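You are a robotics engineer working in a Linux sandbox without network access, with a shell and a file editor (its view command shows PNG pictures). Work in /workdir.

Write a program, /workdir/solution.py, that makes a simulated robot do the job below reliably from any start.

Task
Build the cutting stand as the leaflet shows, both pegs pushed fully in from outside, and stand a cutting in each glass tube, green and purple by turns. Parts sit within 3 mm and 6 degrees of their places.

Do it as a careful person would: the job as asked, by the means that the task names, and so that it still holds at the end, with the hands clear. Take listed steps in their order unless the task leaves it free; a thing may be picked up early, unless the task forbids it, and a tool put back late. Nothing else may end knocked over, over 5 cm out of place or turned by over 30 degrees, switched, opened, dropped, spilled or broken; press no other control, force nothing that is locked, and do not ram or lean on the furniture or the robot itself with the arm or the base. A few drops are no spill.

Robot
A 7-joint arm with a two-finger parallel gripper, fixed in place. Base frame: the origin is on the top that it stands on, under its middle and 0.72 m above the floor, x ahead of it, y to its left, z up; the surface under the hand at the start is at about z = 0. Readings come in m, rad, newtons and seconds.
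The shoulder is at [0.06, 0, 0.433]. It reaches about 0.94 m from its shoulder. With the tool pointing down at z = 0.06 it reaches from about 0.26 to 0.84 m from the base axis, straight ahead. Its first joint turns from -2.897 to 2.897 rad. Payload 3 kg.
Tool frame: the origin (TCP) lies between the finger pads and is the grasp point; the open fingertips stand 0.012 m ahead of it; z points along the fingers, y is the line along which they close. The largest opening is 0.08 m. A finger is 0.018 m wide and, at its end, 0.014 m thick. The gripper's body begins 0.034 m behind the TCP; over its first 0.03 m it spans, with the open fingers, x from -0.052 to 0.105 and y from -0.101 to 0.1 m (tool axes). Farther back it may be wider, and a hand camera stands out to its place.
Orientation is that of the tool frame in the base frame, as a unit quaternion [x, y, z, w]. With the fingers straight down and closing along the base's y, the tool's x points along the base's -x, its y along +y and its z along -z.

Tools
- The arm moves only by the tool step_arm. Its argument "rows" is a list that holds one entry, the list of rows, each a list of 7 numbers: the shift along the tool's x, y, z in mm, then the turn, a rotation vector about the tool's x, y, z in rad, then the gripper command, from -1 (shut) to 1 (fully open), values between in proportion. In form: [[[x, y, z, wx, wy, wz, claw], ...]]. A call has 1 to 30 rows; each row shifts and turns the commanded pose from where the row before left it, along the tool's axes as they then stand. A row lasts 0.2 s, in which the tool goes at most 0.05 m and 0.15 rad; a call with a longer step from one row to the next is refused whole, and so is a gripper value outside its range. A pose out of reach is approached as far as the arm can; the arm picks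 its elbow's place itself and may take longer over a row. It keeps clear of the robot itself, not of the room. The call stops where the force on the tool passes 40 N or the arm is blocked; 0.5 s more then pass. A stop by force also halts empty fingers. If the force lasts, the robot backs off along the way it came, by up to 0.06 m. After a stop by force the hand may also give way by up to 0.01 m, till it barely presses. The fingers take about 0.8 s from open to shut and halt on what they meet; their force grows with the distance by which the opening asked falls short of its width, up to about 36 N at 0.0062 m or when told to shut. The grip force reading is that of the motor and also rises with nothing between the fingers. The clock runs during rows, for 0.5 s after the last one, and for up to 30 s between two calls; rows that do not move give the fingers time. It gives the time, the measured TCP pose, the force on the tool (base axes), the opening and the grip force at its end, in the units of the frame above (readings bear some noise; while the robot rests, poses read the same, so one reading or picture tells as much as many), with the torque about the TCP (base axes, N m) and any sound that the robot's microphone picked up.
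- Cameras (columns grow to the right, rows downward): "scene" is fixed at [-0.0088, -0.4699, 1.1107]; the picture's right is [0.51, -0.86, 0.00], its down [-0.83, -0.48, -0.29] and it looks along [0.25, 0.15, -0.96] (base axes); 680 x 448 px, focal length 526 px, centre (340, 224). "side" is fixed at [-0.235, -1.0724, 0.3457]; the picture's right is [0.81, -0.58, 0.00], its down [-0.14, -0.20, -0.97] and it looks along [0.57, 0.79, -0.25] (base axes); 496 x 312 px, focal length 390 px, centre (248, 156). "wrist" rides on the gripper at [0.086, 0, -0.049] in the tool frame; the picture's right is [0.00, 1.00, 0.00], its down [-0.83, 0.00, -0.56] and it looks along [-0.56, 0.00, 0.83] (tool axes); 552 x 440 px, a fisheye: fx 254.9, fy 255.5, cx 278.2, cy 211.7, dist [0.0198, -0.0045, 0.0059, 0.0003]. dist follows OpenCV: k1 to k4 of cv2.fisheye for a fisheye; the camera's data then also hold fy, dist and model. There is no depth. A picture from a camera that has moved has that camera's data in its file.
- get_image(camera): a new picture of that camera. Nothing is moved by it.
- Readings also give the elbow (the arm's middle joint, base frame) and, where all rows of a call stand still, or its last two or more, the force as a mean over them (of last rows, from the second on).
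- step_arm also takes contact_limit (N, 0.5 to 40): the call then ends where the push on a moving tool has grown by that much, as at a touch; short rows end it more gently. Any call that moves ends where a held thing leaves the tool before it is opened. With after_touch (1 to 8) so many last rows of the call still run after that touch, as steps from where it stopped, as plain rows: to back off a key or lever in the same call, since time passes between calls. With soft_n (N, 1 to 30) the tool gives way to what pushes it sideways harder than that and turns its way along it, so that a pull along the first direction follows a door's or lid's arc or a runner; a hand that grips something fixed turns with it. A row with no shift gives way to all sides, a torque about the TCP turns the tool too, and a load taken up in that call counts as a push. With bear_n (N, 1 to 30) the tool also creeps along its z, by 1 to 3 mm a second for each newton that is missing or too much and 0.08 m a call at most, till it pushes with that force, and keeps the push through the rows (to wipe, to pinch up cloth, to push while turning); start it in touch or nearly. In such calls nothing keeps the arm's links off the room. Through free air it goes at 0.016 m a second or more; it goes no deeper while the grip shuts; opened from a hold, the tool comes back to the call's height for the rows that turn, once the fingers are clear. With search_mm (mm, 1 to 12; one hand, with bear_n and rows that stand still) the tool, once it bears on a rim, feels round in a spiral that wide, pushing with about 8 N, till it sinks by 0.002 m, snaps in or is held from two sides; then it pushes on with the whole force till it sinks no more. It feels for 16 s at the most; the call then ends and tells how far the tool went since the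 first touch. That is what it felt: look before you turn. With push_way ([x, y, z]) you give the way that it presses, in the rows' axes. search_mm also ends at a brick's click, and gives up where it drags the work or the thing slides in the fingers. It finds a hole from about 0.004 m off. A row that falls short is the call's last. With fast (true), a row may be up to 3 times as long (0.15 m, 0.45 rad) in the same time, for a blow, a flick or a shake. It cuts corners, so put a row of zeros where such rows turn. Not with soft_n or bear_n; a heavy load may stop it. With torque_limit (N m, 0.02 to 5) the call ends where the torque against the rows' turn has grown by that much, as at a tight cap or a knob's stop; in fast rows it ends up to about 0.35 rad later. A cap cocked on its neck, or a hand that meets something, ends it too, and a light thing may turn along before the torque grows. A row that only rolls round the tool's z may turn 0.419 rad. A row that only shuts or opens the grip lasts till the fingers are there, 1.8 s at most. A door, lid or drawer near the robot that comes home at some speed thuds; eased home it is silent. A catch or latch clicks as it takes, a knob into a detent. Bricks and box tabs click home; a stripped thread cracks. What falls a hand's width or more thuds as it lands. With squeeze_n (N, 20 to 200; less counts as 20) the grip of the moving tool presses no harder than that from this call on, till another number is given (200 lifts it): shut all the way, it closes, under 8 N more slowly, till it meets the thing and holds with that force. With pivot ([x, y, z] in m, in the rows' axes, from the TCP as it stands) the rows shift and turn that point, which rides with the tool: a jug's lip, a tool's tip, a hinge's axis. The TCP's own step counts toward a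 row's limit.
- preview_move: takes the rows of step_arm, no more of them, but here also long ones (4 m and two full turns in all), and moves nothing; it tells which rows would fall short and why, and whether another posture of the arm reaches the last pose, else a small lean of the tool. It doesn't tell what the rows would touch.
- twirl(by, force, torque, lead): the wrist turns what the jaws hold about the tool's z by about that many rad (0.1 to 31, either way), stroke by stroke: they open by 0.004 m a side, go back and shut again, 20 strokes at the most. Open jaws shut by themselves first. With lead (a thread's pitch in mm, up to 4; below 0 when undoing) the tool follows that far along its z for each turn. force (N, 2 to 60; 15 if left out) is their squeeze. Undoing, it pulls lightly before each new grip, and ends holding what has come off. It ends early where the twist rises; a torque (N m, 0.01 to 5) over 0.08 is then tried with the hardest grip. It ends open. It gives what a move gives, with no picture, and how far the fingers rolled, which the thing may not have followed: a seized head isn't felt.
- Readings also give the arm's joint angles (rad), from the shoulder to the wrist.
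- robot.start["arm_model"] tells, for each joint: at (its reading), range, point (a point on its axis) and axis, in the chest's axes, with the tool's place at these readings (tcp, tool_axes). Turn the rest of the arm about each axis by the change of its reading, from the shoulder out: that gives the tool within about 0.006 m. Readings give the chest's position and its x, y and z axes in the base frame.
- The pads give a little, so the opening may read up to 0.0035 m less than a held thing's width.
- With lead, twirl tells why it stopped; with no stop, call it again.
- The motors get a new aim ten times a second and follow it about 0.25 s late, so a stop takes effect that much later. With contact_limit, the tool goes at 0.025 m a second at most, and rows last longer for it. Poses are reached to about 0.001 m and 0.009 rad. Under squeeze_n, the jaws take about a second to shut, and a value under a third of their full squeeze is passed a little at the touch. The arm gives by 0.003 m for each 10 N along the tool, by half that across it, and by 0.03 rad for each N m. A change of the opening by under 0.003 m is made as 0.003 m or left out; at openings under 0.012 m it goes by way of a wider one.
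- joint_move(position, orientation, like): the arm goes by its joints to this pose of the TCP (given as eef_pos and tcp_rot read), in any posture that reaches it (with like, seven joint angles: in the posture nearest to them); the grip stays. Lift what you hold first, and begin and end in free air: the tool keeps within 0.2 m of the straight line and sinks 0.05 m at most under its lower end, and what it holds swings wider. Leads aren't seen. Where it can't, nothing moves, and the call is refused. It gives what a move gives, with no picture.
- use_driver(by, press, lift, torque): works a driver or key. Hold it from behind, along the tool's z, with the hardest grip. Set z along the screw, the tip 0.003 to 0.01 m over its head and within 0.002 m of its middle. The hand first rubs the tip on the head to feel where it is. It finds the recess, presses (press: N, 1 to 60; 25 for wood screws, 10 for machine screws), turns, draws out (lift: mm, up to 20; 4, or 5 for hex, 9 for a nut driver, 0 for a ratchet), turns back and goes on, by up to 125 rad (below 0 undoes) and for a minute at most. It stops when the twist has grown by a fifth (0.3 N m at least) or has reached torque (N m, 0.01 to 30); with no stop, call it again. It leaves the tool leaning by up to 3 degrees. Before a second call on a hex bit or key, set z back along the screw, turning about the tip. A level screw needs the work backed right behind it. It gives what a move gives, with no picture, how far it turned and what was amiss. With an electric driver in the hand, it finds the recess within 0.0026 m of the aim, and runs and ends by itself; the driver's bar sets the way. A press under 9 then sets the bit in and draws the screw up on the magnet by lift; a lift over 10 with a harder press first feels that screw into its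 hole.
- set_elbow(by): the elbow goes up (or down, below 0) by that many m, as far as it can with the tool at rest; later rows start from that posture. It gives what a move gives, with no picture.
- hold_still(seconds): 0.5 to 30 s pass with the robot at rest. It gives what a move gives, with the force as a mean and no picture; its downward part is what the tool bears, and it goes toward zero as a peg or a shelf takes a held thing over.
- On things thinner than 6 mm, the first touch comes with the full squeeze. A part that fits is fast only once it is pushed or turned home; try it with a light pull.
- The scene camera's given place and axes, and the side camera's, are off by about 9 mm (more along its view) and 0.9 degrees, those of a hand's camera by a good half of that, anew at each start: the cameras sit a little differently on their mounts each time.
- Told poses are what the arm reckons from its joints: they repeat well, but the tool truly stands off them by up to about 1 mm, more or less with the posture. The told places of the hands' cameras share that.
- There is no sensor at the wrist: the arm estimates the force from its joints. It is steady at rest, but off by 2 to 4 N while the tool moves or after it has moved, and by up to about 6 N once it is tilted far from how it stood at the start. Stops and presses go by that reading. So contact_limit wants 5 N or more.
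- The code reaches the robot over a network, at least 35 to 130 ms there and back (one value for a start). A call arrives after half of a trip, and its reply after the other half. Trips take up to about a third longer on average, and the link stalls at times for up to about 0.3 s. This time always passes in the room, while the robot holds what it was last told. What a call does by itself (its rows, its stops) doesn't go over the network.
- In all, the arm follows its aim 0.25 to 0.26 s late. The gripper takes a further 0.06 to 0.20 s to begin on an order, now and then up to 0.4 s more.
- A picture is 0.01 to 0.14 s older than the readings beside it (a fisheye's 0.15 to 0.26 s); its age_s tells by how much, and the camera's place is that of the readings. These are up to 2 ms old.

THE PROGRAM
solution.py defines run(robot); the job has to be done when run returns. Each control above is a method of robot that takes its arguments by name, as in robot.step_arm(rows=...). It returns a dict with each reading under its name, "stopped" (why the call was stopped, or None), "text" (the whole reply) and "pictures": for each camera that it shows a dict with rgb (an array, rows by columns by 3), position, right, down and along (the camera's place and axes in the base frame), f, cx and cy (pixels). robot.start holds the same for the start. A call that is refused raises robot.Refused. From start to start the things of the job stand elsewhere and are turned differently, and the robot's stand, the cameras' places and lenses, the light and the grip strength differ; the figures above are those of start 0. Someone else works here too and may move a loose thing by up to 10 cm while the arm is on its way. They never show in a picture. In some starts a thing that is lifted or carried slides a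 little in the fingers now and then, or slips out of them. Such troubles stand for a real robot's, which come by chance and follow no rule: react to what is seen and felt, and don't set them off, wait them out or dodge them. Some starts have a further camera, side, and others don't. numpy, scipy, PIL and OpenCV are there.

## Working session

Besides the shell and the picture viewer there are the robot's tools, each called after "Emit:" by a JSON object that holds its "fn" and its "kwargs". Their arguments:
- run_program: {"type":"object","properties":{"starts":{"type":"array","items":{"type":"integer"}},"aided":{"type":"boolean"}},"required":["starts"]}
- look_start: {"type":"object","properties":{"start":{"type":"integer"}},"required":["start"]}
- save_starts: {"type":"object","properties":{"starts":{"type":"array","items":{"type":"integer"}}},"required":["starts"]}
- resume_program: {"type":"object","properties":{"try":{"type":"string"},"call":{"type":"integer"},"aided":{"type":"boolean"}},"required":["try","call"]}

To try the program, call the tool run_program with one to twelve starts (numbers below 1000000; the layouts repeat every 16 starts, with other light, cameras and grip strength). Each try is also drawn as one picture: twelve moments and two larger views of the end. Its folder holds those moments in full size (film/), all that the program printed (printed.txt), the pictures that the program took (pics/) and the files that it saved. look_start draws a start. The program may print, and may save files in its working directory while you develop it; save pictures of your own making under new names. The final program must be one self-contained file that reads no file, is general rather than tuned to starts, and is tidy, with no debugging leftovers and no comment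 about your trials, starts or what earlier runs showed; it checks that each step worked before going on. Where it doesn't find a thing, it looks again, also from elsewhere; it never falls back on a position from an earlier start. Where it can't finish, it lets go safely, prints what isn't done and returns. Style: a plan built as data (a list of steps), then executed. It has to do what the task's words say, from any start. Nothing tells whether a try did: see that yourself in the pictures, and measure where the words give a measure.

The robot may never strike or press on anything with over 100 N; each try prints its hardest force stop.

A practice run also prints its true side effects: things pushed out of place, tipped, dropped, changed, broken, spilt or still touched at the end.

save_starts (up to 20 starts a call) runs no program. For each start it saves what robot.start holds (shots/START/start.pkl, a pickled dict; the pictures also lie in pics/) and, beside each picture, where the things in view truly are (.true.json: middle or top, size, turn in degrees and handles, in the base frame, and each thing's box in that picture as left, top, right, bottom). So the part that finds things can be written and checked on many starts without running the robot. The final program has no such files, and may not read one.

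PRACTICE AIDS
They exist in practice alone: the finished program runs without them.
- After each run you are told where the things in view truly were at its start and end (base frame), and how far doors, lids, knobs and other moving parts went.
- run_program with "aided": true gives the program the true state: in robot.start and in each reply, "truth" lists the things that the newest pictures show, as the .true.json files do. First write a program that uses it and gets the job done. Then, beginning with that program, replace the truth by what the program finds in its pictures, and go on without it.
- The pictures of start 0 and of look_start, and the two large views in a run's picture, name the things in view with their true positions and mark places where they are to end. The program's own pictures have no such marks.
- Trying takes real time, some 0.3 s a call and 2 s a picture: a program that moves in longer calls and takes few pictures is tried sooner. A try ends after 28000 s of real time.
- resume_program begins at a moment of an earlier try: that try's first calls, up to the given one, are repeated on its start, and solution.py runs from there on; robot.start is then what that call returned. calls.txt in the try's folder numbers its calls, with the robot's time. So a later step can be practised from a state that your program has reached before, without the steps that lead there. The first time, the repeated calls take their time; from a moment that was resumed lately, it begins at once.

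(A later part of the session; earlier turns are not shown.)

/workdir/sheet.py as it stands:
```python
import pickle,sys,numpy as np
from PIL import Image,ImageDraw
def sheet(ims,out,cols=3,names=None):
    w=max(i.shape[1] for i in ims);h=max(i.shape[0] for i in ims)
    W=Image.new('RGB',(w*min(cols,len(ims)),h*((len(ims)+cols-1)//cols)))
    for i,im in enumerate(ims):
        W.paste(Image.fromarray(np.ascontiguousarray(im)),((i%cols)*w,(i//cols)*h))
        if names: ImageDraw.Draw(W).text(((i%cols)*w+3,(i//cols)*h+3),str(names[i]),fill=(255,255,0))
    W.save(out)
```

```bash
cd /workdir && cat src/70_bench.py src/75_work.py src/80_job.py src/90_run.py
```

```text
# ---------------------------------------------------------------- what stands where

FLAT = spread([8, 8, 0.8], [0.25, 0.25, 4])     # a thing that lies on the table, its place roughly known
MOUNT_SPREAD = spread([5, 5, 9], 0.8)
GOOD_MATCH = 0.74


class Bench:
    """The things on the table as far as they are known, and ways to look at them and to get about among them."""

    def __init__(self, arm):
        self.arm = arm
        self.table = Body("table", table_shape())
        self.bodies = [self.table, Body("mounting", mounting_shape())]
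        self.board, self.tray = Body("board", board_shape()), Body("tray", tray_shape())
        self.base, self.leaflet = Body("base", base_shape()), Body("leaflet", leaflet_shape())
        self.parts = [Body("lower rail", rail_shape(40.6), spot(0, 0, 20), self.tray, "rail"),
                      Body("top rail", rail_shape(28.8), spot(0, 87, 20), self.tray, "rail")]
        self.parts += [Body("end", end_shape(), spot(x, -90, 26, 90), self.tray) for x in (5, 85)]
        self.parts += [Body("peg", peg_shape(), spot(x, -92.5, 15, 90), self.tray) for x in (-112, -67)]
        self.parts += [Body("tube", tube_shape(), spot(x, 0, SHEET), self.board) for x in RACK_HOLES]
        self.counter = Body("counter", counter_shape(), parent=self.board)
        self.rests = {self.board: np.eye(4), self.tray: np.eye(4), self.base: spot(0, 0, BASE_TOP), self.leaflet: LEAFLET_LEAN}
        self.sightings = []

    def group(self, body):
        """A body with all that ride on it."""
        return [body] + [b for b in self.parts + [self.counter] if b is not body and body in b.chain()]

    def held(self):
        return [body for body in self.bodies if body.parent is self.arm.hand]

    def room(self, without=()):
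        return Room([body for body in self.bodies if body.parent is not self.arm.hand and body not in without])

    def loads(self):
        return [(self.arm.hand.shape, np.eye(4))] + [(body.shape, body.T) for body in self.held()]

    def go(self, q):
        """Takes the arm to a posture through free air."""
        for _ in range(4):
            start = self.arm.q
            for route in itertools.islice(self.room().routes(start, q, self.loads()), 6):
                for stop in route:
                    if not self.arm.swing(stop):
                        break
                    if self.arm.stopped:
                        raise Trouble(f"the arm was stopped on its way: {self.arm.stopped}")
                else:
                    return
                if self.arm.q is not start:
                    break
            else:
                break
        raise Trouble("no free way for the arm")

    def vantage(self, points, distance, taken=(), floor=0.0, steep=1.0):
        """A posture from which the hand's camera sees these points, from another side than the views taken."""
        centre, lens = points.mean(0), self.arm.first["wrist"]
        sides = [EZ] + [np.cos(up * DEG) * heading(round_ * DEG) + np.sin(up * DEG) * EZ
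                        for up in (75, 60, 45, 30) for round_ in range(0, 360, 30)]
        options = list(itertools.product(sides, (1, 0.75, 1.35), np.arange(8) * 45 * DEG))
        side, scale, roll = (np.array(column) for column in zip(*options))
        cameras = np.array([frame(centre + s * k * distance, -s, np.cross(s, EX + 0.01 * EY)) for s, k, _ in options])
        tools = cameras @ turned(roll) @ inv(CAMERA)
        cost = 2 * np.abs(np.log(scale)) + steep * np.arccos(side[:, 2]) ** 2
        for view in taken:
            cost += 3 * np.exp((side @ unit(view.eye - centre) - 1) / 0.12) + 0.3 * tools[:, :3, 0] @ view.tool[:3, 0]
        room, loads = self.room(), self.loads()
        able = np.nonzero(within_reach(tools) & (tools[:, 2, 3] > floor))[0]
        able = able[room.load_gap(tools[able], loads) > SWING_MARGIN]
        least, best = np.inf, None
        for index in able[np.argsort(cost[able])][:260]:
            if cost[index] > least:
                break
            total = cost[index] + 6 * (1 - lens.imagined(tools[index]).shows(points, self.bodies).mean())
            if total < least:
                effort, path = room.posture_path([tools[index]], loads, self.arm.q)
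                if total + 0.6 * effort < least:
                    least, best = total + 0.6 * effort, path[0]
        if best is None:
            raise Trouble("no place to look from")
        return best

    def look_at(self, points, distance, taken=(), floor=0.0, steep=1.0):
        self.go(self.vantage(points, distance, taken, floor, steep))
        return self.arm.look()

    @staticmethod
    def patch(T, x, y, z):
        """A grid of points in a body's axes, given by their ranges in mm."""
        return carry(T, np.array(list(itertools.product(np.linspace(*x, 5), np.linspace(*y, 4), [z]))) * MM)

    # ------------------------------------------------------------ the first survey

    def spy(self, body, views, centre, reach, yaws, cell):
        """Looks for a large thing with its riders in each of the views, and notes where it shows in them."""
        members = [b for b in self.group(body) if b.kind not in ("peg", "tube")]
        others = [b for b in self.bodies if b not in members]
        place, seen = body.T, False
        for view in views:
            best, sighting = GOOD_MATCH, None
            for _, T in scan(members, [self.rests[body]], centre, reach, yaws, [view], cell, 3):
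                if any(gap(T, b.T)[0] < 0.17 for b in (self.board, self.tray, self.base) if b in others):
                    continue
                body.T = T
                found = fit([view], [(body, T, spread(8, [1, 1, 4]))], others + members, (5, 3, 2)).values()
                count = sum(match.count for match in found)
                quality = sum(match.share * match.count for match in found) / (count + 0.04 * len(body.shape.points) + 1)
                if quality > best:
                    points = thinned(np.concatenate([view.edges(b, others + members)[:, 2] for b in members]), 16)
                    best, place = quality, self.levelled(body)
                    sighting = (view, body, carry(inv(body.T), points), view.project(points))
            if sighting:
                seen = True
                self.sightings.append(sighting)
        body.T = place
        return seen

    def levelled(self, body):
        """The pose in which a large thing would rest exactly."""
        T = turned(yaw_of(body.T)) @ self.rests[body]
        T[:2, 3] = body.T[:2, 3]
        return T

    def calibrate(self, views):
        """Sets the cameras' mounts and the large things' places so that they agree with the sightings and the views."""
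        mounts = list(dict.fromkeys(view.mount for view, _, _, _ in self.sightings))
        large = {body: self.levelled(body) for body in self.rests}

        def misses(x):
            for mount, (shift, turn) in zip(mounts, x[3 * len(large):].reshape(-1, 2, 3) * MOUNT_SPREAD.reshape(2, 3)):
                mount.T = pose(shift, turn)
            for (body, T), (dx, dy, yaw) in zip(large.items(), 0.03 * x.reshape(-1, 3)):
                body.T = turned(yaw) @ T
                body.T[:3, 3] = T[:3, 3] + [dx, dy, 0]
            return np.concatenate([(view.project(carry(body.T, points)) - pixels).ravel()
                                   for view, body, points, pixels in self.sightings] + [x])

        misses(least_squares(misses, np.zeros(3 * len(large) + 6 * len(mounts)), loss="soft_l1", max_nfev=40).x)
        free = [(b, self.levelled(b), spread(4, 1) if b is self.leaflet else FLAT) for b in large]
        return fit(views, free + [(mount, np.eye(4), MOUNT_SPREAD) for mount in mounts], self.bodies, (4, 3, 2, 2))

    def find_layout(self):
        """Finds the board, the tray, the base and the leaflet roughly, from high above."""
        arm, scene = self.arm, self.arm.first["scene"]
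        middle = scene.on_level(scene.centre, 0)
        if arm.T[2, 3] < 0.35:
            arm.glide([moved(arm.T, (0.36 - arm.T[2, 3]) * EZ)], 0.1)
        ceiling = Body("unknown", Shape(opaque=False).solid([-2000, -2000, 0], [2000, 2000, 290]))
        ceiling.T = frame(SHOULDER * [1, 1, 0], EZ, middle - SHOULDER) @ spot(2130, 0, 0)
        self.bodies.append(ceiling)
        places = [middle + 0.25 * heading(angle * DEG) * (angle > 0) for angle in (0, 360, 120, 240, 60, 180, 300)]
        views, taken = [scene], []
        for place in places:
            taken.append(self.look_at(self.patch(pose(place), (-200, 200), (-200, 200), 0), 0.52, taken[-1:], 0.33, 3))
            views = views[len(taken) > 1:] + [taken[-1], arm.look("scene")]
            for body in (self.board, self.tray, self.base):
                if body not in self.bodies and self.spy(body, views, middle, 0.65, np.arange(120) * 3 * DEG, 0.004):
                    self.bodies += self.group(body)
            if self.board in self.bodies and self.leaflet not in self.bodies:
                behind, yaws = carry(self.board.T, [-0.28, 0.25, 0]), yaw_of(self.board.T) + steps(24, 2) * DEG
                if self.spy(self.leaflet, views + taken[:-1], behind, 0.26, yaws, 0.004):
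                    self.bodies.append(self.leaflet)
            missing = [body.name for body in self.rests if body not in self.bodies]
            if not missing:
                self.bodies.remove(ceiling)
                return taken
            views = views[:1] if len(taken) == 1 else []
        raise Trouble("not found: " + ", ".join(missing))

    def survey(self):
        """Measures where everything stands, and with that how the cameras truly sit."""
        views = self.find_layout()
        tour = [(self.tray, ((-130, 130), (-110, 110), 25), 0.27, 2), (self.base, ((-135, 135), (-40, 40), 1), 0.26, 1),
                (self.board, ((-190, 190), (-40, 300), 20), 0.36, 4)]
        for body, area, distance, count in tour:
            taken = []
            for _ in range(count):
                taken.append(self.look_at(self.patch(body.T, *area), distance, taken, 0.2))
                self.spy(body, taken[-1:], body.T[:3, 3], 0.13, yaw_of(body.T) + steps(30, 1.5) * DEG, 0.002)
            views += taken
        views.append(self.arm.look("scene"))
        self.calibrate(views)
        return views


# ---------------------------------------------------------------- taking and putting

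PLACED = spread([2, 2, 1.2], [0.25, 0.25, 1])           # the stand, as a close picture may show it
IN_HAND = spread([2.5, 0.5, 2.5], [0.5, 2.5, 0.5])      # a held part, in the tool's axes
PLAY = {"end": spread([0.4, 0.4, 0.2], [0.3, 0.6, 1]), "rail": spread([0.4, 0.4, 0.2], [0.5, 0.1, 0.15]),
        "peg": spread([2, 0.4, 0.4], [4, 2, 2]), "tube": spread([0.6, 0.6, 0.5], [0.5, 0.5, 1])}
TIPS = {"end": [(0, 0, -TENON)], "rail": [(-END_AT, 0, -5), (END_AT, 0, -5)], "peg": [(24, 0, 0)],
        "tube": [(0, 0, 0)], "cutting": [(0, 0, 0)]}    # the points that go in first
PECKS = [(0, 0), (0, 0), (0.6, 0), (-0.6, 0), (0, 0.7), (0, -0.7), (1.2, 0), (-1.2, 0), (0.6, 0.7), (-0.6, -0.7),
         (0.6, -0.7), (-0.6, 0.7)]                      # mm by which one try after another is set off


def in_axes(T, wide):
    """A spread, as seen from the axes T."""
    return np.sqrt(wide.reshape(2, 3) ** 2 @ T[:3, :3] ** 2).ravel()


class Worker:
    """Takes parts and puts them in their places."""

    def __init__(self, bench):
        self.bench, self.arm, self.base = bench, bench.arm, bench.base
        self.homes = {}     # where each placed part belongs, in the base's axes

    def recognise(self, part, views):
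        """Measures where a loose part rests; tells whether it shows there."""
        wide = in_axes(part.at(), spread([3, 3, 1], [0.7, 0.7, 4]))
        match = fit(views, [(part, part.T, wide)], self.bench.bodies, (8, 5, 3, 2))[part]
        note("recognise", part.name, match, show(part.T))  # dev
        return match.share > 0.5 and match.count > 4

    def measure(self, part=None):
        """Looks, and measures the stand with what is on it and the part in the hand."""
        view, bench = self.arm.look(), self.bench
        free = [(self.base, bench.levelled(self.base), PLACED)]
        free += [(body, home, PLAY[body.kind]) for body, home in self.homes.items() if body.kind in PLAY]
        if part:
            free.append((part, part.T, in_axes(part.T, IN_HAND)))
        found = fit([view], free, bench.bodies, (6, 4, 2, 2))
        note("measure", {b.name: (round(m.share, 2), m.count) for b, m in found.items() if m.count},  # dev
             "base", show(self.base.T), "held", show(part.T) if part else "")  # dev
        return found

    def fetch(self, take):
        arm, part, grip = self.arm, take.part, take.grip
        self.bench.go(take.q)
        arm.jaws(grip.width + SPARE[part.kind] * MM)
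        if not self.recognise(part, [arm.look()]):
            raise Trouble(f"the {part.name} isn't where it was")
        tool = part.at() @ grip.T
        if not arm.glide(shifted(tool, take.approach + [0 * EZ]), touch=12):
            raise Trouble(f"the hand didn't get to the {part.name}")
        arm.jaws(0, 25 if part.kind == "tube" else 200)
        note("width", arm.width, "off", show(inv(tool) @ arm.T))  # dev
        if abs(arm.width + 0.001 - grip.width) > 0.003:
            raise Trouble(f"the fingers missed the {part.name}")
        T = inv(arm.T) @ part.at()
        ideal = inv(grip.T)
        part.parent, part.T = arm.hand, moved(ideal, (T[:3, 3] - ideal[:3, 3]) * [1, 0, 1])
        if not arm.glide(shifted(arm.T, take.lift), touch=12):
            raise Trouble(f"the {part.name} didn't come free")

    def misses(self, part, goal):
        """How far the part's tips are from where they'd be at a goal, in the base's axes."""
        tips = np.array(TIPS[part.kind]) * MM
        return carry(inv(self.base.T) @ part.at(), tips) - carry(goal, tips)

    def tool_for(self, part, goal):
        return self.base.T @ goal @ inv(part.T)

    def insert(self, part, goal, axis, mouths):
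        """Brings the held part home along an axis, past the mouths of the holes that lie so far from its goal."""
        arm, across = self.arm, np.array([v for v in np.eye(3) if abs(v @ axis) < 0.5])
        for mouth in mouths:
            for peck in PECKS:
                aim = moved(goal, np.array(peck) * MM @ across)
                above, inside = moved(aim, (mouth + 3) * MM * axis), moved(aim, (mouth - 6) * MM * axis)
                for _ in range(4):
                    target = self.tool_for(part, above)
                    back = moved(target, 0.003 * self.base.T[:3, :3] @ axis)
                    arm.glide([back, back, target], touch=10, rest=True)
                    self.measure(part)
                    off = self.misses(part, above)
                    note("  above", mouth, peck, (off / MM).round(2).tolist(), show(inv(above) @ inv(self.base.T) @ part.at())[3:])  # dev
                    if np.abs(off @ across.T).max() < 0.25 * MM:
                        break
                arm.glide([self.tool_for(part, inside)], touch=7, rest=True)
                self.measure(part)
                off = self.misses(part, inside)
                note("  inside", (off / MM).round(2).tolist(), arm.force)  # dev
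                if (off @ axis).max() < 3.5 * MM:
                    break
            else:
                raise Trouble(f"the {part.name} doesn't go in")
        way = -(self.misses(part, goal) @ axis).mean() - 1.5 * MM
        arm.glide([moved(arm.T, way * self.base.T[:3, :3] @ axis)], touch=8, rest=True)
        self.measure(part)
        off = self.misses(part, goal)
        note("  home", (off / MM).round(2).tolist(), arm.force)  # dev
        if (off @ axis).max() > 1.5 * MM:
            raise Trouble(f"the {part.name} doesn't go home")

    def place(self, part, grip, seat, step):
        arm, bench = self.arm, self.bench
        put = Planner(bench, part).best_put(grip._replace(T=inv(part.T)), seat)
        if put is None:
            raise Trouble(f"no way to put the {part.name}")
        goal = inv(self.base.T) @ put.goal
        bench.go(put.q)
        self.measure(part)
        way = np.array(step.way) * MM
        if len(way) > 1:
            arm.glide([self.tool_for(part, moved(goal, shift)) for shift in way], touch=10)
        self.insert(part, goal, unit(way[-1]), step.mouths)
        arm.jaws(grip.width + SPARE[part.kind] * MM)
        part.ride(self.base)
        self.homes[part] = goal
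        arm.glide(shifted(arm.T, put.retreat), touch=10)
        self.measure()
        note("placed", part.name, show(inv(goal) @ part.T))  # dev


# ---------------------------------------------------------------- the job

# A step: which part, its place in the base's axes, the way there as shifts in mm, and how far before its place it
# meets the mouth of a hole.
Step = collections.namedtuple("Step", "part place way mouths")
PLAN = [
    *[Step("end", spot(x, 0, 0), [(0, 0, 50)], [TENON]) for x in (END_AT, -END_AT)],
    Step("lower rail", spot(0, 0, LOW_SEAT + 5), [(0, 0, 105)], [END_TOP - LOW_SEAT, TOP_SEAT - LOW_SEAT]),
    Step("top rail", spot(0, 0, TOP_SEAT + 5), [(0, 0, 63)], [END_TOP - TOP_SEAT]),
    *[Step("peg", spot(side * 123.9, 0, PEG_HEIGHT, 90 + 90 * side), [(side * 34, 0, 35), (side * 34, 0, 0)], [23])
      for side in (1, -1)],
    *[Step("tube", spot(x, 0, -CUP_DEPTH), [(0, 0, 105)], [TOP_SEAT + RAIL_THICK + CUP_DEPTH]) for x in HOLES],
]


def seat_of(step, kind, base):
    """The poses in which a part fills a step's place, and the way there, in the base frame."""
    if kind == "peg":
        turns = pose(turn=np.outer(np.arange(4) * np.pi / 2, EX))
    else:
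        turns = turned(np.arange(0, 360, 15 if kind == "tube" else 180) * DEG)
    return Seat(lambda grip: (base @ step.place @ turns, np.zeros(len(turns))), list(np.array(step.way) * MM @ base[:3, :3].T))


def carry_out(worker, step):
    bench = worker.bench
    loose = [part for part in bench.parts if part.name == step.part and part not in worker.homes]
    seat = seat_of(step, loose[0].kind, bench.base.T)
    takes = [take for take in (Planner(bench, part).best_take(seat) for part in loose) if take]
    if not takes:
        raise Trouble(f"no way to take a {step.part}")
    take = min(takes, key=lambda take: take.cost)
    note("take", take.part.name, round(take.cost, 1), show(take.grip.T))  # dev
    worker.fetch(take)
    worker.place(take.part, take.grip, seat, step)


def run(robot):
    bench = Bench(Arm(robot))
    bench.survey()
    if bench.base.T[:2, 0] @ bench.base.T[:2, 3] < 0:
        bench.base.T = bench.base.T @ turned(np.pi)
    worker = Worker(bench)
    for step in PLAN:
        checkpoint(worker, step)  # dev
        carry_out(worker, step)
```

```bash
cd /workdir && cat devtail.py dev.py ov.py t14.py; ls runs runs/008_start3 runs/008_start3/film
```

```text
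# dev recorder
import pickle as _pickle, time as _time, traceback as _tb
np.set_printoptions(precision=2, suppress=True, linewidth=200)
_S = {'n': 0, 'bench': None, 't': 0}
def show(T): return np.concatenate([T[:3, 3] * 1000, Rotation.from_matrix(T[:3, :3]).as_euler('xyz', degrees=True)]).round(2)
def _state(bench):
    every = list(dict.fromkeys(bench.bodies + bench.parts))
    return dict(bodies=[(b.name, b.kind, b.colour, b.at().copy(), b.T.copy(), b.parent.name if b.parent else None) for b in every],
                mounts={k: m.T.copy() for k, m in bench.arm.mounts.items()}, tool=bench.arm.T.copy())
def note(*a):
    print(f'[{_S["n"]}]', *a, flush=True)
    if _S['bench'] is not None:
        with open('notes.pkl', 'ab') as f: _pickle.dump((_S['n'], str(a[0]), _state(_S['bench'])), f)
def checkpoint(worker, step):
    _S['bench'] = worker.bench
    note('=== step', step[0], 't', _S['t'], 'cpu', round(_time.process_time()))
class _Rec:
    def __init__(s, r):
        s.r, s.start, s.Refused, s.f = r, r.start, r.Refused, open('rec.pkl', 'wb')
        _pickle.dump(('start', {}, dict(r.start)), s.f)
    def __getattr__(s, name):
        def call(**kw):
            _S['n'] += 1
            try:
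                out = getattr(s.r, name)(**kw)
            except s.Refused as e:
                _pickle.dump((name, kw, str(e)), s.f); s.f.flush(); print(f'  [{_S["n"]}] REFUSED {name}: {e}'); raise
            _pickle.dump((name, kw, dict(out)), s.f); s.f.flush()
            _S['t'] = out.get('time_s', _S['t'])
            if name != 'get_image' and out.get('stopped'): print(f'  [{_S["n"]}] t={out.get("time_s")} {name} stopped: {out["stopped"]} F={out.get("force")}')
            if name != 'get_image' and 'sound' in out.get('text', ''): print(f'  [{_S["n"]}]', [l for l in out['text'].split('\n') if 'sound' in l])
            return out
        return call
_run = run
def run(robot):
    t = _time.time()
    try:
        _run(_Rec(robot))
    except Exception:
        print(_tb.format_exc())
    print('real', round(_time.time() - t), 'cpu', round(_time.process_time()))
import glob,pickle,sys,json,time
_src=''.join(open(f).read() for f in sorted(glob.glob('/workdir/src/*.py')))
exec(compile(_src,'solution_dev','exec'))
from sheet import sheet
from PIL import Image
np.set_printoptions(precision=3,suppress=True,linewidth=170)
def draw(view,bodies,others=(),zoom=2,gain=1.0,flip=True,crop=None):
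    im=cv2.resize(np.clip(view.rgb*gain,0,255).astype(np.uint8),None,fx=zoom,fy=zoom,interpolation=cv2.INTER_CUBIC)
    for b in bodies:
        P=view.edges(b,list(bodies)+list(others))
        held=b.chain()[-1].name=='hand'
        if getattr(b,'colour',None) is not None:
            P=np.array([[0,0,z] for z in range(0,158,6)]+[[0,y,132] for y in (-34,-22,-10,10,22,34)])*MM
            P=np.repeat(carry(b.at(view.tool),P)[:,None],5,1)
        if not len(P): continue
        uv=(view.project(P)+.5)*zoom-.5
        for u in uv[:,2]:
            if np.abs(u).max()<1e4: cv2.circle(im,tuple(int(x*16) for x in u),12 if zoom>1 else 6,(255,0,0) if held or getattr(b,'colour',None) else (0,255,0),-1,cv2.LINE_AA,4)
    if crop is not None: im=im[crop[1]*zoom:crop[3]*zoom,crop[0]*zoom:crop[2]*zoom]
    return im[::-1,::-1] if flip and view.dist is not None else im
def toolof(o):
    T=pose(o['eef_pos']); T[:3,:3]=Rotation.from_quat(o['tcp_rot']).as_matrix(); return T
def P(x,y,z,yaw): return pose([x,y,z],[0,0,yaw*DEG])
def show(T): return np.concatenate([T[:3,3]*1000,Rotation.from_matrix(T[:3,:3]).as_euler('xyz',degrees=True)]).round(2)
def orth(view,T,xr,yr,res,grid=10,gain=1.0):
    """plane z=0 of pose T; ranges in mm; y up"""
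    from PIL import ImageDraw
    xs=np.arange(xr[0],xr[1],res);ys=np.arange(yr[1],yr[0],-res)
    X,Y=np.meshgrid(xs,ys)
    uv=view.project(carry(T,np.stack([X,Y,0*X],-1)*MM)).astype(np.float32)
    im=np.clip(cv2.remap(view.rgb,uv[...,0],uv[...,1],cv2.INTER_CUBIC)*gain,0,255).astype(np.uint8)
    if grid:
        I=Image.fromarray(im);D=ImageDraw.Draw(I,'RGBA')
        for x in np.arange(np.ceil(xr[0]/grid)*grid,xr[1],grid):
            c=(x-xr[0])/res; D.line([(c,0),(c,len(ys))],fill=(0,255,255,45)); D.text((c+1,0),f'{x:.0f}',fill=(255,255,0))
        for y in np.arange(np.ceil(yr[0]/grid)*grid,yr[1],grid):
            c=(yr[1]-y)/res; D.line([(0,c),(len(xs),c)],fill=(0,255,255,45)); D.text((0,c),f'{y:.0f}',fill=(255,255,0))
        im=np.array(I)
    return im
def true_bodies(s):
    from util import truth
    t=truth(s); g=lambda n:[x for x in t if x['name']==n]
    out={}
    b=g('cutting stand base')[0]; out['base']=Body('base',base_shape(),P(*b['centre'][:2],.022,b['yaw']))
    lo=np.array(g('lower rail')[0]['centre']); 
    if g('top rail'): y=unit((np.array(g('top rail')[0]['centre'])-lo)*[1,1,0])
    else: y=unit((lo-np.array(b['centre']))*[1,1,0])
    yw=g('lower rail')[0]['yaw']
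    if heading((yw+90)*DEG)@y<0: yw+=180
    T=P(lo[0],lo[1],0,yw); out['tray']=Body('tray',tray_shape(),T)
    out['low']=Body('low',rail_shape(40.6),T@pose([0,0,.02])); out['top']=Body('top',rail_shape(28.8),T@pose([0,.087,.02]))
    for k,x in enumerate((5,85)): out[f'end{k}']=Body('end',end_shape(),T@P(x*MM,-.09,.026,90))
    for k,x in enumerate((-112,-67)): out[f'peg{k}']=Body('peg',peg_shape(),T@P(x*MM,-.0926,.015,90))
    tb=np.array([x['centre'] for x in g('glass tube')]); c=tb.mean(0); x=unit(tb[-1]-tb[0])
    if x@(c-lo)<0: x=-x
    T=frame([c[0],c[1],0],EZ,x); out['board']=Body('board',board_shape(),T)
    for k in range(5):
        out[f'tube{k}']=Body('tube',tube_shape(),T@pose([(k-2)*.05,0,.008]))
    return out
def records(run):
    f=open(sorted(glob.glob(f'/workdir/runs/{run}*/rec.pkl'))[0],'rb'); out=[]
    while True:
        try: out.append(pickle.load(f))
        except Exception: return out
class EndOfReplay(BaseException): pass
class Replay:
    class Refused(Exception): pass
    def __init__(s,run,stop=None):
        s.L=records(run); s.start=s.L[0][2]; s.n=0; s.stop=stop
    def __getattr__(s,name):
        def call(**kw):
            s.n+=1
            if s.n>=len(s.L) or (s.stop and s.n>s.stop): raise EndOfReplay()
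            n,k,o=s.L[s.n]
            if n!=name: print('DIVERGED at',s.n,n,name); raise EndOfReplay()
            if isinstance(o,str): raise s.Refused(o)
            return o
        return call
RUNS={0:'005_start0',7:'005_start7',**{s:f'006_start{s}' for s in (1,2,3,4,5,6,8)},**{s:f'007_start{s}' for s in range(9,16)}}
class PicArm(Arm):
    """plays back only the pictures of a run"""
    def __init__(s,run):
        s.L=records(run)
        class R: start=s.L[0][2]
        Arm.__init__(s,R)
        s.pics={c:[o for n,k,o in s.L[1:] if n=='get_image' and k['camera']==c] for c in ('wrist','scene')}
        s.prev={id(o):p for (_,_,p),(n,k,o) in zip(s.L,s.L[1:])}
    def glide(s,*a,**k): return True
    def look(s,camera='wrist'):
        o=s.pics[camera].pop(0); r=o
        while 'eef_pos' not in r: r=s.prev[id(r)]
        s._note(r); v=s._view(camera,o['pictures'][camera]); s.hand.T=v.tool; return v
class PicBench(Bench):
    def look_at(s,*a,**k): return s.arm.look()
def surveyed(s):
    """bench with saved survey result and the survey's views"""
    b=PicBench(PicArm(RUNS[s])); a=b.arm
    T,M=pickle.load(open(f'/workdir/v/survey{s}.pkl','rb'))
    for n in T: getattr(b,n).T=T[n]
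    for k in M: a.mounts[k].T=M[k]
    for x in (b.board,b.tray,b.base): b.bodies+=b.group(x)
    b.bodies.append(b.leaflet)
    views=[a.look() for _ in range(len(a.pics['wrist']))]
    a.look('scene'); views.append(a.look('scene'))
    return b,views
def tile(ims,cols):
    h=max(i.shape[0] for i in ims); w=max(i.shape[1] for i in ims)
    out=np.zeros((h*-(-len(ims)//cols),w*cols,3),np.uint8)
    for k,i in enumerate(ims): out[k//cols*h:k//cols*h+i.shape[0],k%cols*w:k%cols*w+i.shape[1]]=i
    return out
def save(im,name): Image.fromarray(np.ascontiguousarray(im)).save(f'/workdir/v/{name}.png')
def note(*a): pass
SHAPES={'table':table_shape,'mounting':mounting_shape,'board':board_shape,'tray':tray_shape,'base':base_shape,'leaflet':leaflet_shape,'counter':counter_shape,
 'lower rail':lambda:rail_shape(40.6),'top rail':lambda:rail_shape(28.8),'end':end_shape,'peg':peg_shape,'tube':tube_shape,'green cutting':cutting_shape,'purple cutting':cutting_shape}
def notes(run):
    f=open(sorted(glob.glob(f'/workdir/runs/{run}*/notes.pkl'))[0],'rb'); out=[]
    while True:
        try: out.append(pickle.load(f))
        except Exception: return out
@functools.lru_cache(2)
def run_data(run): return records(run),notes(run)
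def view_at(run,n,mounts):
    L,_=run_data(run)
    while L[n][0]!='get_image': n-=1
    m=n
    while isinstance(L[m][2],str) or 'eef_pos' not in L[m][2]: m-=1
    cam=L[n][1]['camera']; mt=Mount(); mt.T=mounts.get(cam,np.eye(4))
    return View(L[n][2]['pictures'][cam],mt,toolof(L[m][2]),round(L[m][2]['width'],3))
def state_at(run,n,first=True):
    """view of the picture at or before call n, and the bodies as noted first at or after n"""
    L,N=run_data(run); c=[x for x in N if x[0]>=n]; st=c[0][2] if first else [x for x in c if x[0]==c[0][0]][-1][2]
    v=view_at(run,n,st['mounts']); hand=Body('hand',None,v.tool); B=[]
    for name,kind,col,W,T,par in st['bodies']:
        if name not in SHAPES: continue
        b=Body(name,SHAPES[name](),W,kind=kind,colour=col); b.par=par
        if par=='hand': b.parent=hand; b.T=T
        B.append(b)
    for b in B:
        if b.par and b.par!='hand': b.ride([x for x in B if x.name==b.par][0])
    return v,B
from dev import *
run=sys.argv[1]; ims=[]; zoom=2; crop=None; cols=2; raw=False
for a in sys.argv[2:]:
    if a[0]=='z': zoom=int(a[1:]); continue
    if a[0]=='c': crop=list(map(int,a[1:].split(','))); continue
    if a[0]=='k': cols=int(a[1:]); continue
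    if a=='raw': raw=not raw; continue
    if a[0]=='@': run=a[1:]; continue
    v,B=state_at(run,int(a))
    sh=[b for b in B if b.kind in('base','end','rail','peg','tube','cutting','board','tray')]
    im=np.ascontiguousarray(draw(v,[] if raw else sh,[b for b in B if b not in sh],zoom,gain=min(2.5,110/np.median(v.rgb)),crop=crop))
    cv2.putText(im,a,(8,25),0,.8,(255,255,0),2); ims.append(im)
save(tile(ims,cols),'ov')
from dev import *
def seat_for(b,kind,T,way):
    B=b.base.T
    def goals(grip):
        if kind in('end','rail'): return B@T@turned(np.array([0,np.pi])),np.zeros(2)
        if kind=='peg': return B@T@pose(turn=np.outer(np.arange(4)*np.pi/2,EX)),np.zeros(4)
        yaws=np.arange(24)*15*DEG
        if kind=='tube': return B@T@turned(yaws),np.zeros(24)
        low=grip.T[2,3]/MM-fingertip(np.degrees(np.arccos(-grip.T[2,2])))
        up=max(0,117-low)
        ups=np.repeat([up,up+25],24); yaws=np.tile(yaws,2)
        return B@T@pose(np.outer(ups*MM,EZ),np.outer(yaws,EZ)),ups/40+1.5*np.sin(yaws)**2
    return Seat(goals,[B[:3,:3]@w for w in way])
V=lambda *a:[np.array(x)*MM for x in a]
STEPS=[('end',spot(x,0,0),V((0,0,50))) for x in (118,-118)]+[('lower rail',spot(0,0,29),V((0,0,105))),('top rail',spot(0,0,71),V((0,0,63)))]
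STEPS+=[('peg',spot(s*123.9,0,84.3,90+90*s),V((s*34,0,35),(s*34,0,0))) for s in (1,-1)]
STEPS+=[('tube',spot(x,0,-3),V((0,0,105))) for x in HOLES]
STEPS+=[(c+' cutting',spot(x,0,-1),V((0,0,125))) for x,c in zip(HOLES,['green','purple']*3)]
def setup(s):
    b,views=surveyed(s)
    if (b.base.T[:2,0]@b.base.T[:2,3])<0: b.base.T=b.base.T@turned(np.pi)
    for col,T in pickle.load(open(f'v/cut{s}.pkl','rb'))[:]:
        if sum(p.colour==col for p in b.parts)<(3 if col=='green' else 2):
            k=Body(col+' cutting',cutting_shape(),T,kind='cutting',colour=col); b.parts.append(k); b.bodies.append(k)
    return b
if __name__=='__main__':
  for s in map(int,sys.argv[1:]):
    b=setup(s); print('start',s)
    for name,T,way in STEPS:
        t=time.time(); loose=[p for p in b.parts if p.name==name and p.parent is not b.base]
        seat=seat_for(b,loose[0].kind,T,way)
        res=[Planner(b,p).best_take(seat) for p in loose[:1 if name=='tube' else 3]]
        ok=[r for r in res if r]
        if not ok: print('  ',name,'NONE',round(time.time()-t,1)); p=loose[0]; p.parent=b.base; p.T=T; continue
        r=min(ok,key=lambda r:r.cost); p=r.part; put=Planner(b,p).best_put(r.grip,seat)
        tl=lambda X:round(np.degrees(np.arccos(-X[2,2])))
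        print('  ',name,[round(x.cost,1) if x else None for x in res],'grip',(r.grip.T[:3,3]*1e3).round(),round(r.grip.width*1e3),'tilt',tl(p.at()@r.grip.T),tl(put.goal@r.grip.T),'cam',(put.goal@r.grip.T)[2,0].round(1),'lift',len(r.lift),'put',round(put.cost,1),show(inv(b.base.T)@put.goal)[[2,5]],round(time.time()-t,1),'s',flush=True)
        p.parent=b.base; p.put(put.goal)
        if p.kind=='cutting': p.T[2,3]=-.001
runs:
002_start0
003_start7
004_start0
005_start0
005_start7
006_start1
006_start2
006_start3
006_start4
006_start5
006_start6
006_start8
007_start10
007_start11
007_start12
007_start13
007_start14
007_start15
007_start9
008_start14
008_start3
008_start5
008_start7

runs/008_start3:
calls.txt
film
film.png
notes.pkl
pics
printed.txt
rec.pkl
solution.py

runs/008_start3/film:
00_0s.png
01_28s.png
02_45s.png
03_63s.png
04_81s.png
05_100s.png
06_120s.png
07_144s.png
08_172s.png
09_218s.png
10_260s.png
11_296s.png
```

View /workdir/start0/pics/000_scene.png

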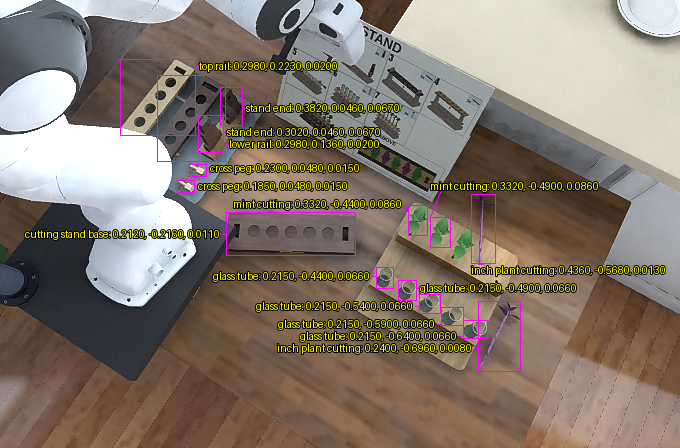

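```bash
cd /workdir && for s in 3 14; do echo == $s; awk '/=== step peg/{p=1} p' runs/008_start$s/printed.txt | cut -c1-260 | head -90; done
```

```text
== 3
[149] === step peg t 221.5 cpu 34
[149] take peg 1.7 [-17.28   0.     8.85 180.   -15.     0.  ]
[154] recognise peg Match(share=0.9822313458688797, count=31) [-112.08  -92.96   15.37    0.01    0.03   89.79]
[156] width 0.0132 off [ 0.19  0.43 -0.03 -0.19 -0.04 -0.33]
[161] measure {'lower rail': (0.85, 12), 'top rail': (0.88, 59), 'end': (0.78, 22), 'peg': (0.81, 26), 'base': (0.97, 4)} base [349.9  313.11  21.74  -0.05  -0.03  85.02] held [  15.7    -0.05   12.65 -179.98  -14.55   -0.09]
[164] measure {'lower rail': (0.77, 10), 'top rail': (0.86, 50), 'end': (0.73, 33), 'peg': (0.7, 22), 'base': (0.96, 6)} base [350.22 313.11  21.72  -0.09   0.06  84.99] held [  16.39    0.01   12.24 -179.93  -14.59   -0.22]
[164]   above 23 (0, 0) [[-0.54, 0.35, 0.83]] [0.08 0.17 0.11]
[166] measure {'lower rail': (0.83, 10), 'top rail': (0.88, 50), 'end': (0.62, 32), 'peg': (0.74, 22), 'base': (0.96, 6)} base [350.14 312.9   21.82  -0.11   0.02  85.05] held [  16.64    0.01   12.11 -179.9   -14.83   -0.31]
[166]   above 23 (0, 0) [[-0.03, -0.24, -0.58]] [0.05 0.35 0.14]
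[168] measure {'lower rail': (0.82, 12), 'top rail': (0.85, 48), 'end': (0.7, 33), 'peg': (0.84, 23), 'base': (0.97, 6)} base [350.25 313.18  21.6   -0.08   0.05  84.97] held [  17.34    0.07   11.66 -179.82  -14.73   -0.51]
[168]   above 23 (0, 0) [[-0.52, -0.36, 1.0]] [-0.34  0.12  0.4 ]
[170] measure {'lower rail': (0.76, 10), 'top rail': (0.89, 49), 'end': (0.7, 33), 'peg': (0.8, 23), 'base': (0.97, 5)} base [349.99 312.99  21.73  -0.07   0.06  84.98] held [  17.35    0.1    11.62 -179.78  -14.44   -0.62]
[170]   above 23 (0, 0) [[-0.4, 0.26, 0.37]] [ 0.32 -0.45  0.  ]
[172] measure {'lower rail': (0.34, 11), 'top rail': (0.63, 49), 'end': (0.21, 33), 'peg': (0.89, 16), 'base': (0.83, 8)} base [350.08 313.09  22.32  -0.09  -0.02  84.98] held [  16.95    0.24   11.89 -179.73  -14.61   -0.66]
[172]   inside [[0.46, 0.31, -0.85]] [ 1.6  2.7 -1.3]
[174] measure {'lower rail': (0.35, 13), 'top rail': (0.49, 62), 'end': (0.3, 31), 'peg': (0.67, 10), 'base': (0.09, 14)} base [350.08 313.39  22.25   0.03  -0.08  84.84] held [  17.45    0.07   11.7  -179.72  -15.12   -0.72]
[174]   home [[-1.62, 0.21, -1.29]] [ 1.4  1.9 -1.3]
[178] measure {'lower rail': (0.07, 18), 'top rail': (0.57, 63), 'end': (0.19, 31), 'peg': (0.32, 14), 'base': (0.11, 14)} base [350.44 314.22  21.99   0.02  -0.03  84.83] held 
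[178] placed peg [ 0.18  0.08 -0.01 -0.45 -0.01 -0.93]
[178] === step peg t 260.6 cpu 34
[178] take peg 4.0 [-17.     0.     8.85 180.    15.     0.  ]
[182] recognise peg Match(share=0.8295101982851824, count=30) [-67.24 -93.17  15.32   0.05  -0.11  89.18]
[184] width 0.0132 off [-0.28  0.36  0.22  0.15  0.16 -0.28]
[189] measure {'top rail': (0.66, 24), 'end': (0.13, 32), 'peg': (0.79, 26)} base [350.81 314.14  21.92  -0.    -0.04  84.79] held [ 18.16   0.17   3.74 179.96  16.26  -0.12]
  [190] t=284.1 step_arm stopped: stopped in row 4: the force on the tool changed by as much as was asked; the commanded pose now lies on the row's line, as far along as the tool got F=[1.0, -0.6, -1.6]
[192] measure {'lower rail': (0.25, 8), 'top rail': (0.62, 32), 'end': (0.24, 22), 'peg': (0.61, 8), 'base': (0.37, 4)} base [350.93 314.1   22.62  -0.08  -0.02  84.81] held [ 18.18   0.24   3.77 179.95  15.42  -0.12]
[192]   above 23 (0, 0) [[-1.1, 0.22, 0.96]] [-0.04  0.71  0.06]
[194] measure {'lower rail': (0.48, 8), 'top rail': (0.67, 28), 'end': (0.35, 22), 'peg': (0.21, 3), 'base': (0.32, 4)} base [351.19 314.62  22.67   0.02  -0.08  84.85] held [ 18.25   0.24   3.89 179.95  15.45  -0.12]
[194]   above 23 (0, 0) [[-1.18, 0.38, -0.51]] [ 0.    0.07 -0.02]
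[196] measure {'lower rail': (0.43, 8), 'top rail': (0.66, 28), 'end': (0.32, 22), 'peg': (0.23, 3), 'base': (0.33, 4)} base [351.   314.63  22.61   0.03  -0.07  84.85] held [ 18.3    0.24   3.97 179.95  15.47  -0.12]
[196]   above 23 (0, 0) [[-0.24, 0.01, -0.65]] [0.02 0.03 0.03]
[198] measure {'lower rail': (0.52, 8), 'top rail': (0.65, 28), 'end': (0.27, 26), 'peg': (0.41, 3), 'base': (0.52, 4)} base [351.11 316.01  22.82   0.    -0.03  84.75] held [ 17.89   0.24   3.28 179.95  15.28  -0.12]
[198]   above 23 (0, 0) [[-1.29, -0.5, 0.18]] [0.04 0.32 0.12]
[200] measure {'lower rail': (0.2, 16), 'top rail': (0.56, 39), 'end': (0.17, 28), 'peg': (0.77, 1), 'base': (0.34, 6)} base [351.49 316.03  22.76  -0.01  -0.05  84.77] held [ 17.93   0.24   3.31 179.95  15.26  -0.12]
[200]   inside [[-0.33, -0.21, 0.37]] [ 1.2 -3.6  1.3]
  [201] t=294.8 step_arm stopped: stopped in row 3: the force on the tool changed by as much as was asked; the commanded pose now lies on the row's line, as far along as the tool got F=[1.2, -0.1, -2.0]
[203] measure {'lower rail': (0.16, 8), 'top rail': (0.6, 42), 'end': (0.43, 25), 'peg': (0.38, 4), 'base': (0.91, 2)} base [351.   316.81  22.44   0.05  -0.02  84.75] held [ 18.65   0.09   3.51 179.94  15.04  -0.16]
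[203]   home [[-5.12, -0.5, 0.7]] [ 1.1  0.  -2.1]
Traceback (most recent call last):
  File "solution.py", line 1690, in run
    _run(_Rec(robot))
    ~~~~^^^^^^^^^^^^^
  File "solution.py", line 1650, in run
    carry_out(worker, step)
    ~~~~~~~~~^^^^^^^^^^^^^^
  File "solution.py", line 1639, in carry_out
    worker.place(take.part, take.grip, seat, step)
    ~~~~~~~~~~~~^^^^^^^^^^^^^^^^^^^^^^^^^^^^^^^^^^
  File "solution.py", line 1596, in place
    self.insert(part, goal, unit(way[-1]), step.mouths)
    ~~~~~~~~~~~^^^^^^^^^^^^^^^^^^^^^^^^^^^^^^^^^^^^^^^^
  File "solution.py", line 1583, in insert
    raise Trouble(f"the {part.name} doesn't go home")
<run_path>.Trouble: the peg doesn't go home

real 367 cpu 35
== 14
[146] === step peg t 209.1 cpu 32
[146] take peg 1.7 [-17.28   0.     8.85 180.   -15.     0.  ]
[150] recognise peg Match(share=0.8394943225768304, count=31) [-111.78  -93.27   14.86   -0.05   -0.04   89.28]
[152] width 0.013 off [ 0.03  0.69 -0.26 -0.02 -0.33 -0.12]
[157] measure {'lower rail': (0.77, 10), 'top rail': (0.99, 58), 'end': (0.78, 28), 'peg': (0.84, 28), 'base': (0.68, 6)} base [337.2  390.01  23.03   0.02   0.04  65.36] held [ 15.3    0.54  12.99 179.93 -15.42   0.26]
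[160] measure {'lower rail': (0.79, 9), 'top rail': (0.88, 56), 'end': (0.6, 32), 'peg': (0.9, 24), 'base': (0.68, 8)} base [336.77 389.82  22.81   0.03  -0.02  65.34] held [ 15.83   0.5   12.77 179.86 -16.11   0.39]
[160]   above 23 (0, 0) [[-0.21, -0.18, 0.28]] [0.07 0.36 0.07]
[162] measure {'lower rail': (0.88, 9), 'top rail': (0.93, 54), 'end': (0.78, 32), 'peg': (0.89, 22), 'base': (0.56, 8)} base [336.78 389.96  22.88  -0.02   0.    65.34] held [ 15.97   0.47  12.67 179.8  -16.06   0.51]
[162]   above 23 (0, 0) [[-0.13, 0.26, -0.21]] [-0.01  0.24 -0.55]
[164] measure {'lower rail': (0.93, 9), 'top rail': (0.88, 55), 'end': (0.73, 32), 'peg': (0.87, 22), 'base': (0.85, 7)} base [336.71 390.03  22.94  -0.01  -0.03  65.35] held [ 16.25   0.43  12.48 179.73 -16.04   0.67]
[164]   above 23 (0, 0) [[-0.45, -0.48, 0.45]] [-0.14 -0.23  0.05]
[166] measure {'lower rail': (0.92, 9), 'top rail': (0.92, 50), 'end': (0.84, 32), 'peg': (0.87, 22), 'base': (0.53, 6)} base [336.95 389.99  22.65  -0.    -0.01  65.34] held [ 16.48   0.39  12.33 179.68 -15.97   0.79]
[166]   above 23 (0, 0) [[0.19, 0.26, 0.3]] [ 0.25 -0.03 -0.08]
[168] measure {'lower rail': (0.83, 16), 'top rail': (0.59, 55), 'end': (0.27, 32), 'peg': (0.8, 18), 'base': (0.25, 10)} base [336.37 388.5   23.26   0.01  -0.    65.35] held [ 16.38   0.3   12.39 179.7  -16.     0.81]
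[168]   inside [[1.13, 0.02, -0.16]] [0.7 1.6 3. ]
[170] measure {'lower rail': (0.08, 18), 'top rail': (0.51, 67), 'end': (0.2, 31), 'peg': (0.46, 9), 'base': (0.24, 16)} base [336.71 389.36  23.45   0.05  -0.04  65.47] held [ 16.45   0.44  12.39 179.69 -16.     0.86]
[170]   home [[-1.15, 0.27, 0.49]] [0.6 4.3 3.4]
[174] measure {'lower rail': (0.29, 18), 'top rail': (0.62, 62), 'end': (0.37, 31), 'peg': (0.55, 16), 'base': (0.62, 39)} base [336.96 388.5   23.04  -0.15  -0.05  65.4 ] held 
[174] placed peg [-0.36 -0.02  0.01  2.11 -0.   -0.16]
[174] === step peg t 243.1 cpu 33
[174] take peg 3.0 [-17.28   0.     8.85 180.   -15.     0.  ]
[178] recognise peg Match(share=0.917727949157838, count=31) [-66.28 -93.37  14.87   0.04  -0.07  90.13]
[180] width 0.013 off [0.24 0.59 0.11 0.04 0.2  0.07]
[185] measure {'lower rail': (0.28, 11), 'top rail': (0.53, 64), 'end': (0.24, 30), 'peg': (0.83, 26), 'base': (0.48, 6)} base [336.01 387.7   22.71  -0.02  -0.    65.42] held [ 14.55   0.17  12.1  180.   -14.24   0.01]
[188] measure {'lower rail': (0.09, 15), 'top rail': (0.6, 56), 'end': (0.49, 32), 'peg': (0.75, 22), 'base': (0.42, 10)} base [335.9  386.72  22.85  -0.09   0.03  65.36] held [ 15.36   0.19  11.61 179.96 -14.06  -0.01]
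[188]   above 23 (0, 0) [[1.38, 0.32, 0.53]] [-0.07  0.01  0.13]
[190] measure {'lower rail': (0.08, 13), 'top rail': (0.6, 54), 'end': (0.55, 33), 'peg': (0.74, 22), 'base': (0.59, 8)} base [335.51 386.71  22.87  -0.08   0.01  65.37] held [ 15.66   0.2   11.21 179.92 -14.4   -0.03]
[190]   above 23 (0, 0) [[0.66, -0.47, 0.82]] [-0.07  0.27 -0.28]
[192] measure {'lower rail': (0.44, 13), 'top rail': (0.54, 56), 'end': (0.54, 34), 'peg': (0.72, 20), 'base': (0.3, 10)} base [334.84 384.78  22.57  -0.06   0.04  65.43] held [ 16.06   0.2   10.94 179.91 -14.34  -0.05]
[192]   above 23 (0, 0) [[1.94, 0.22, 0.53]] [ 0.12 -0.21  0.18]
[194] measure {'lower rail': (0.27, 11), 'top rail': (0.62, 48), 'end': (0.33, 32), 'peg': (0.8, 22), 'base': (0.29, 8)} base [334.85 384.65  22.62   0.01   0.1   65.44] held [ 16.15   0.2   10.88 179.89 -14.6   -0.07]
[194]   above 23 (0, 0) [[0.24, 0.34, 0.31]] [-0.22  0.42  0.18]
[196] measure {'lower rail': (0.81, 17), 'top rail': (0.66, 52), 'end': (0.17, 32), 'peg': (0.84, 18), 'base': (0.49, 12)} base [335.86 386.07  22.96  -0.02   0.04  65.57] held [ 17.31   0.12  12.26 179.88 -14.71  -0.03]
[196]   inside [[-1.59, -0.04, -1.41]] [-2.4 -3.1  0.9]
[198] measure {'lower rail': (0.25, 24), 'top rail': (0.49, 69), 'end': (0.21, 31), 'peg': (0.55, 10), 'base': (0.17, 14)} base [335.48 385.53  23.02  -0.     0.06  65.59] held [ 17.09   0.14  12.44 179.89 -14.89  -0.03]
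[198]   home [[2.78, 0.36, -1.7]] [-2.  -2.5  0.8]
[202] measure {'lower rail': (0.08, 11), 'top rail': (0.54, 64), 'end': (0.23, 31), 'peg': (0.15, 14), 'base': (0.23, 16)} base [335.2  385.34  22.67  -0.01   0.06  65.48] held 
[202] placed peg [ 0.23  0.02 -0.   -0.1   0.01 -0.06]
[202] === step tube t 284.3 cpu 34
[202] take tube 0.1 [   0.    0.  102. -180.    0. -135.]
[205] recognise tube Match(share=0.8400792605949171, count=33) [ 0.1   0.08  8.12  0.11 -0.09  0.  ]
[207] width 0.025 off [0.01 0.51 0.95 0.07 0.2  0.1 ]
Traceback (most recent call last):
  File "solution.py", line 1690, in run
    _run(_Rec(robot))
    ~~~~^^^^^^^^^^^^^
  File "solution.py", line 1650, in run
    carry_out(worker, step)
    ~~~~~~~~~^^^^^^^^^^^^^^
  File "solution.py", line 1639, in carry_out
    worker.place(take.part, take.grip, seat, step)
    ~~~~~~~~~~~~^^^^^^^^^^^^^^^^^^^^^^^^^^^^^^^^^^
  File "solution.py", line 1591, in place
    bench.go(put.q)
    ~~~~~~~~^^^^^^^
  File "solution.py", line 1350, in go
    raise Trouble("no free way for the arm")
<run_path>.Trouble: no free way for the arm

real 359 cpu 35
```

```bash
cd /workdir && ls pics v | head -150; tail -30 runs/008_start14/calls.txt | cut -c1-250
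```

```text
pics:

v:
a.png
b.png
board0.png
board1.png
board10.png
board11.png
board12.png
board13.png
board14.png
board15.png
board2.png
board3.png
board4.png
board5.png
board6.png
board7.png
board8.png
board9.png
c.png
cut0.pkl
cut1.pkl
cut10.pkl
cut11.pkl
cut12.pkl
cut13.pkl
cut14.pkl
cut15.pkl
cut2.pkl
cut3.pkl
cut4.pkl
cut5.pkl
cut6.pkl
cut7.pkl
cut8.pkl
cut9.pkl
hard.png
heads.png
ov.png
p14a.txt
p14b.txt
p15a.txt
p15b.txt
p16a.txt
p16b.txt
sc0.png
sc1.png
sc2.png
sc3.png
sd0.png
sd1.png
survey0.pkl
survey1.pkl
survey10.pkl
survey11.pkl
survey12.pkl
survey13.pkl
survey14.pkl
survey15.pkl
survey2.pkl
survey3.pkl
survey4.pkl
survey5.pkl
survey6.pkl
survey7.pkl
survey8.pkl
survey9.pkl
tints.png
179 251.5 s step_arm
180 253.0 s step_arm
181 256.0 s step_arm
182 259.0 s joint_move
183 265.1 s joint_move
184 265.8 s step_arm
185 265.9 s get_image
186 268.9 s step_arm
187 270.5 s step_arm
188 270.5 s get_image
189 272.2 s step_arm
190 272.2 s get_image
191 273.9 s step_arm
192 273.9 s get_image
193 275.6 s step_arm
194 275.6 s get_image
195 277.0 s step_arm
196 277.0 s get_image
197 278.9 s step_arm
198 278.9 s get_image
199 280.6 s step_arm
200 283.5 s step_arm
201 284.3 s step_arm
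202 284.3 s get_image
203 289.4 s joint_move
204 291.2 s step_arm
205 291.2 s get_image
206 294.4 s step_arm
207 296.4 s step_arm
208 300.8 s step_arm
```

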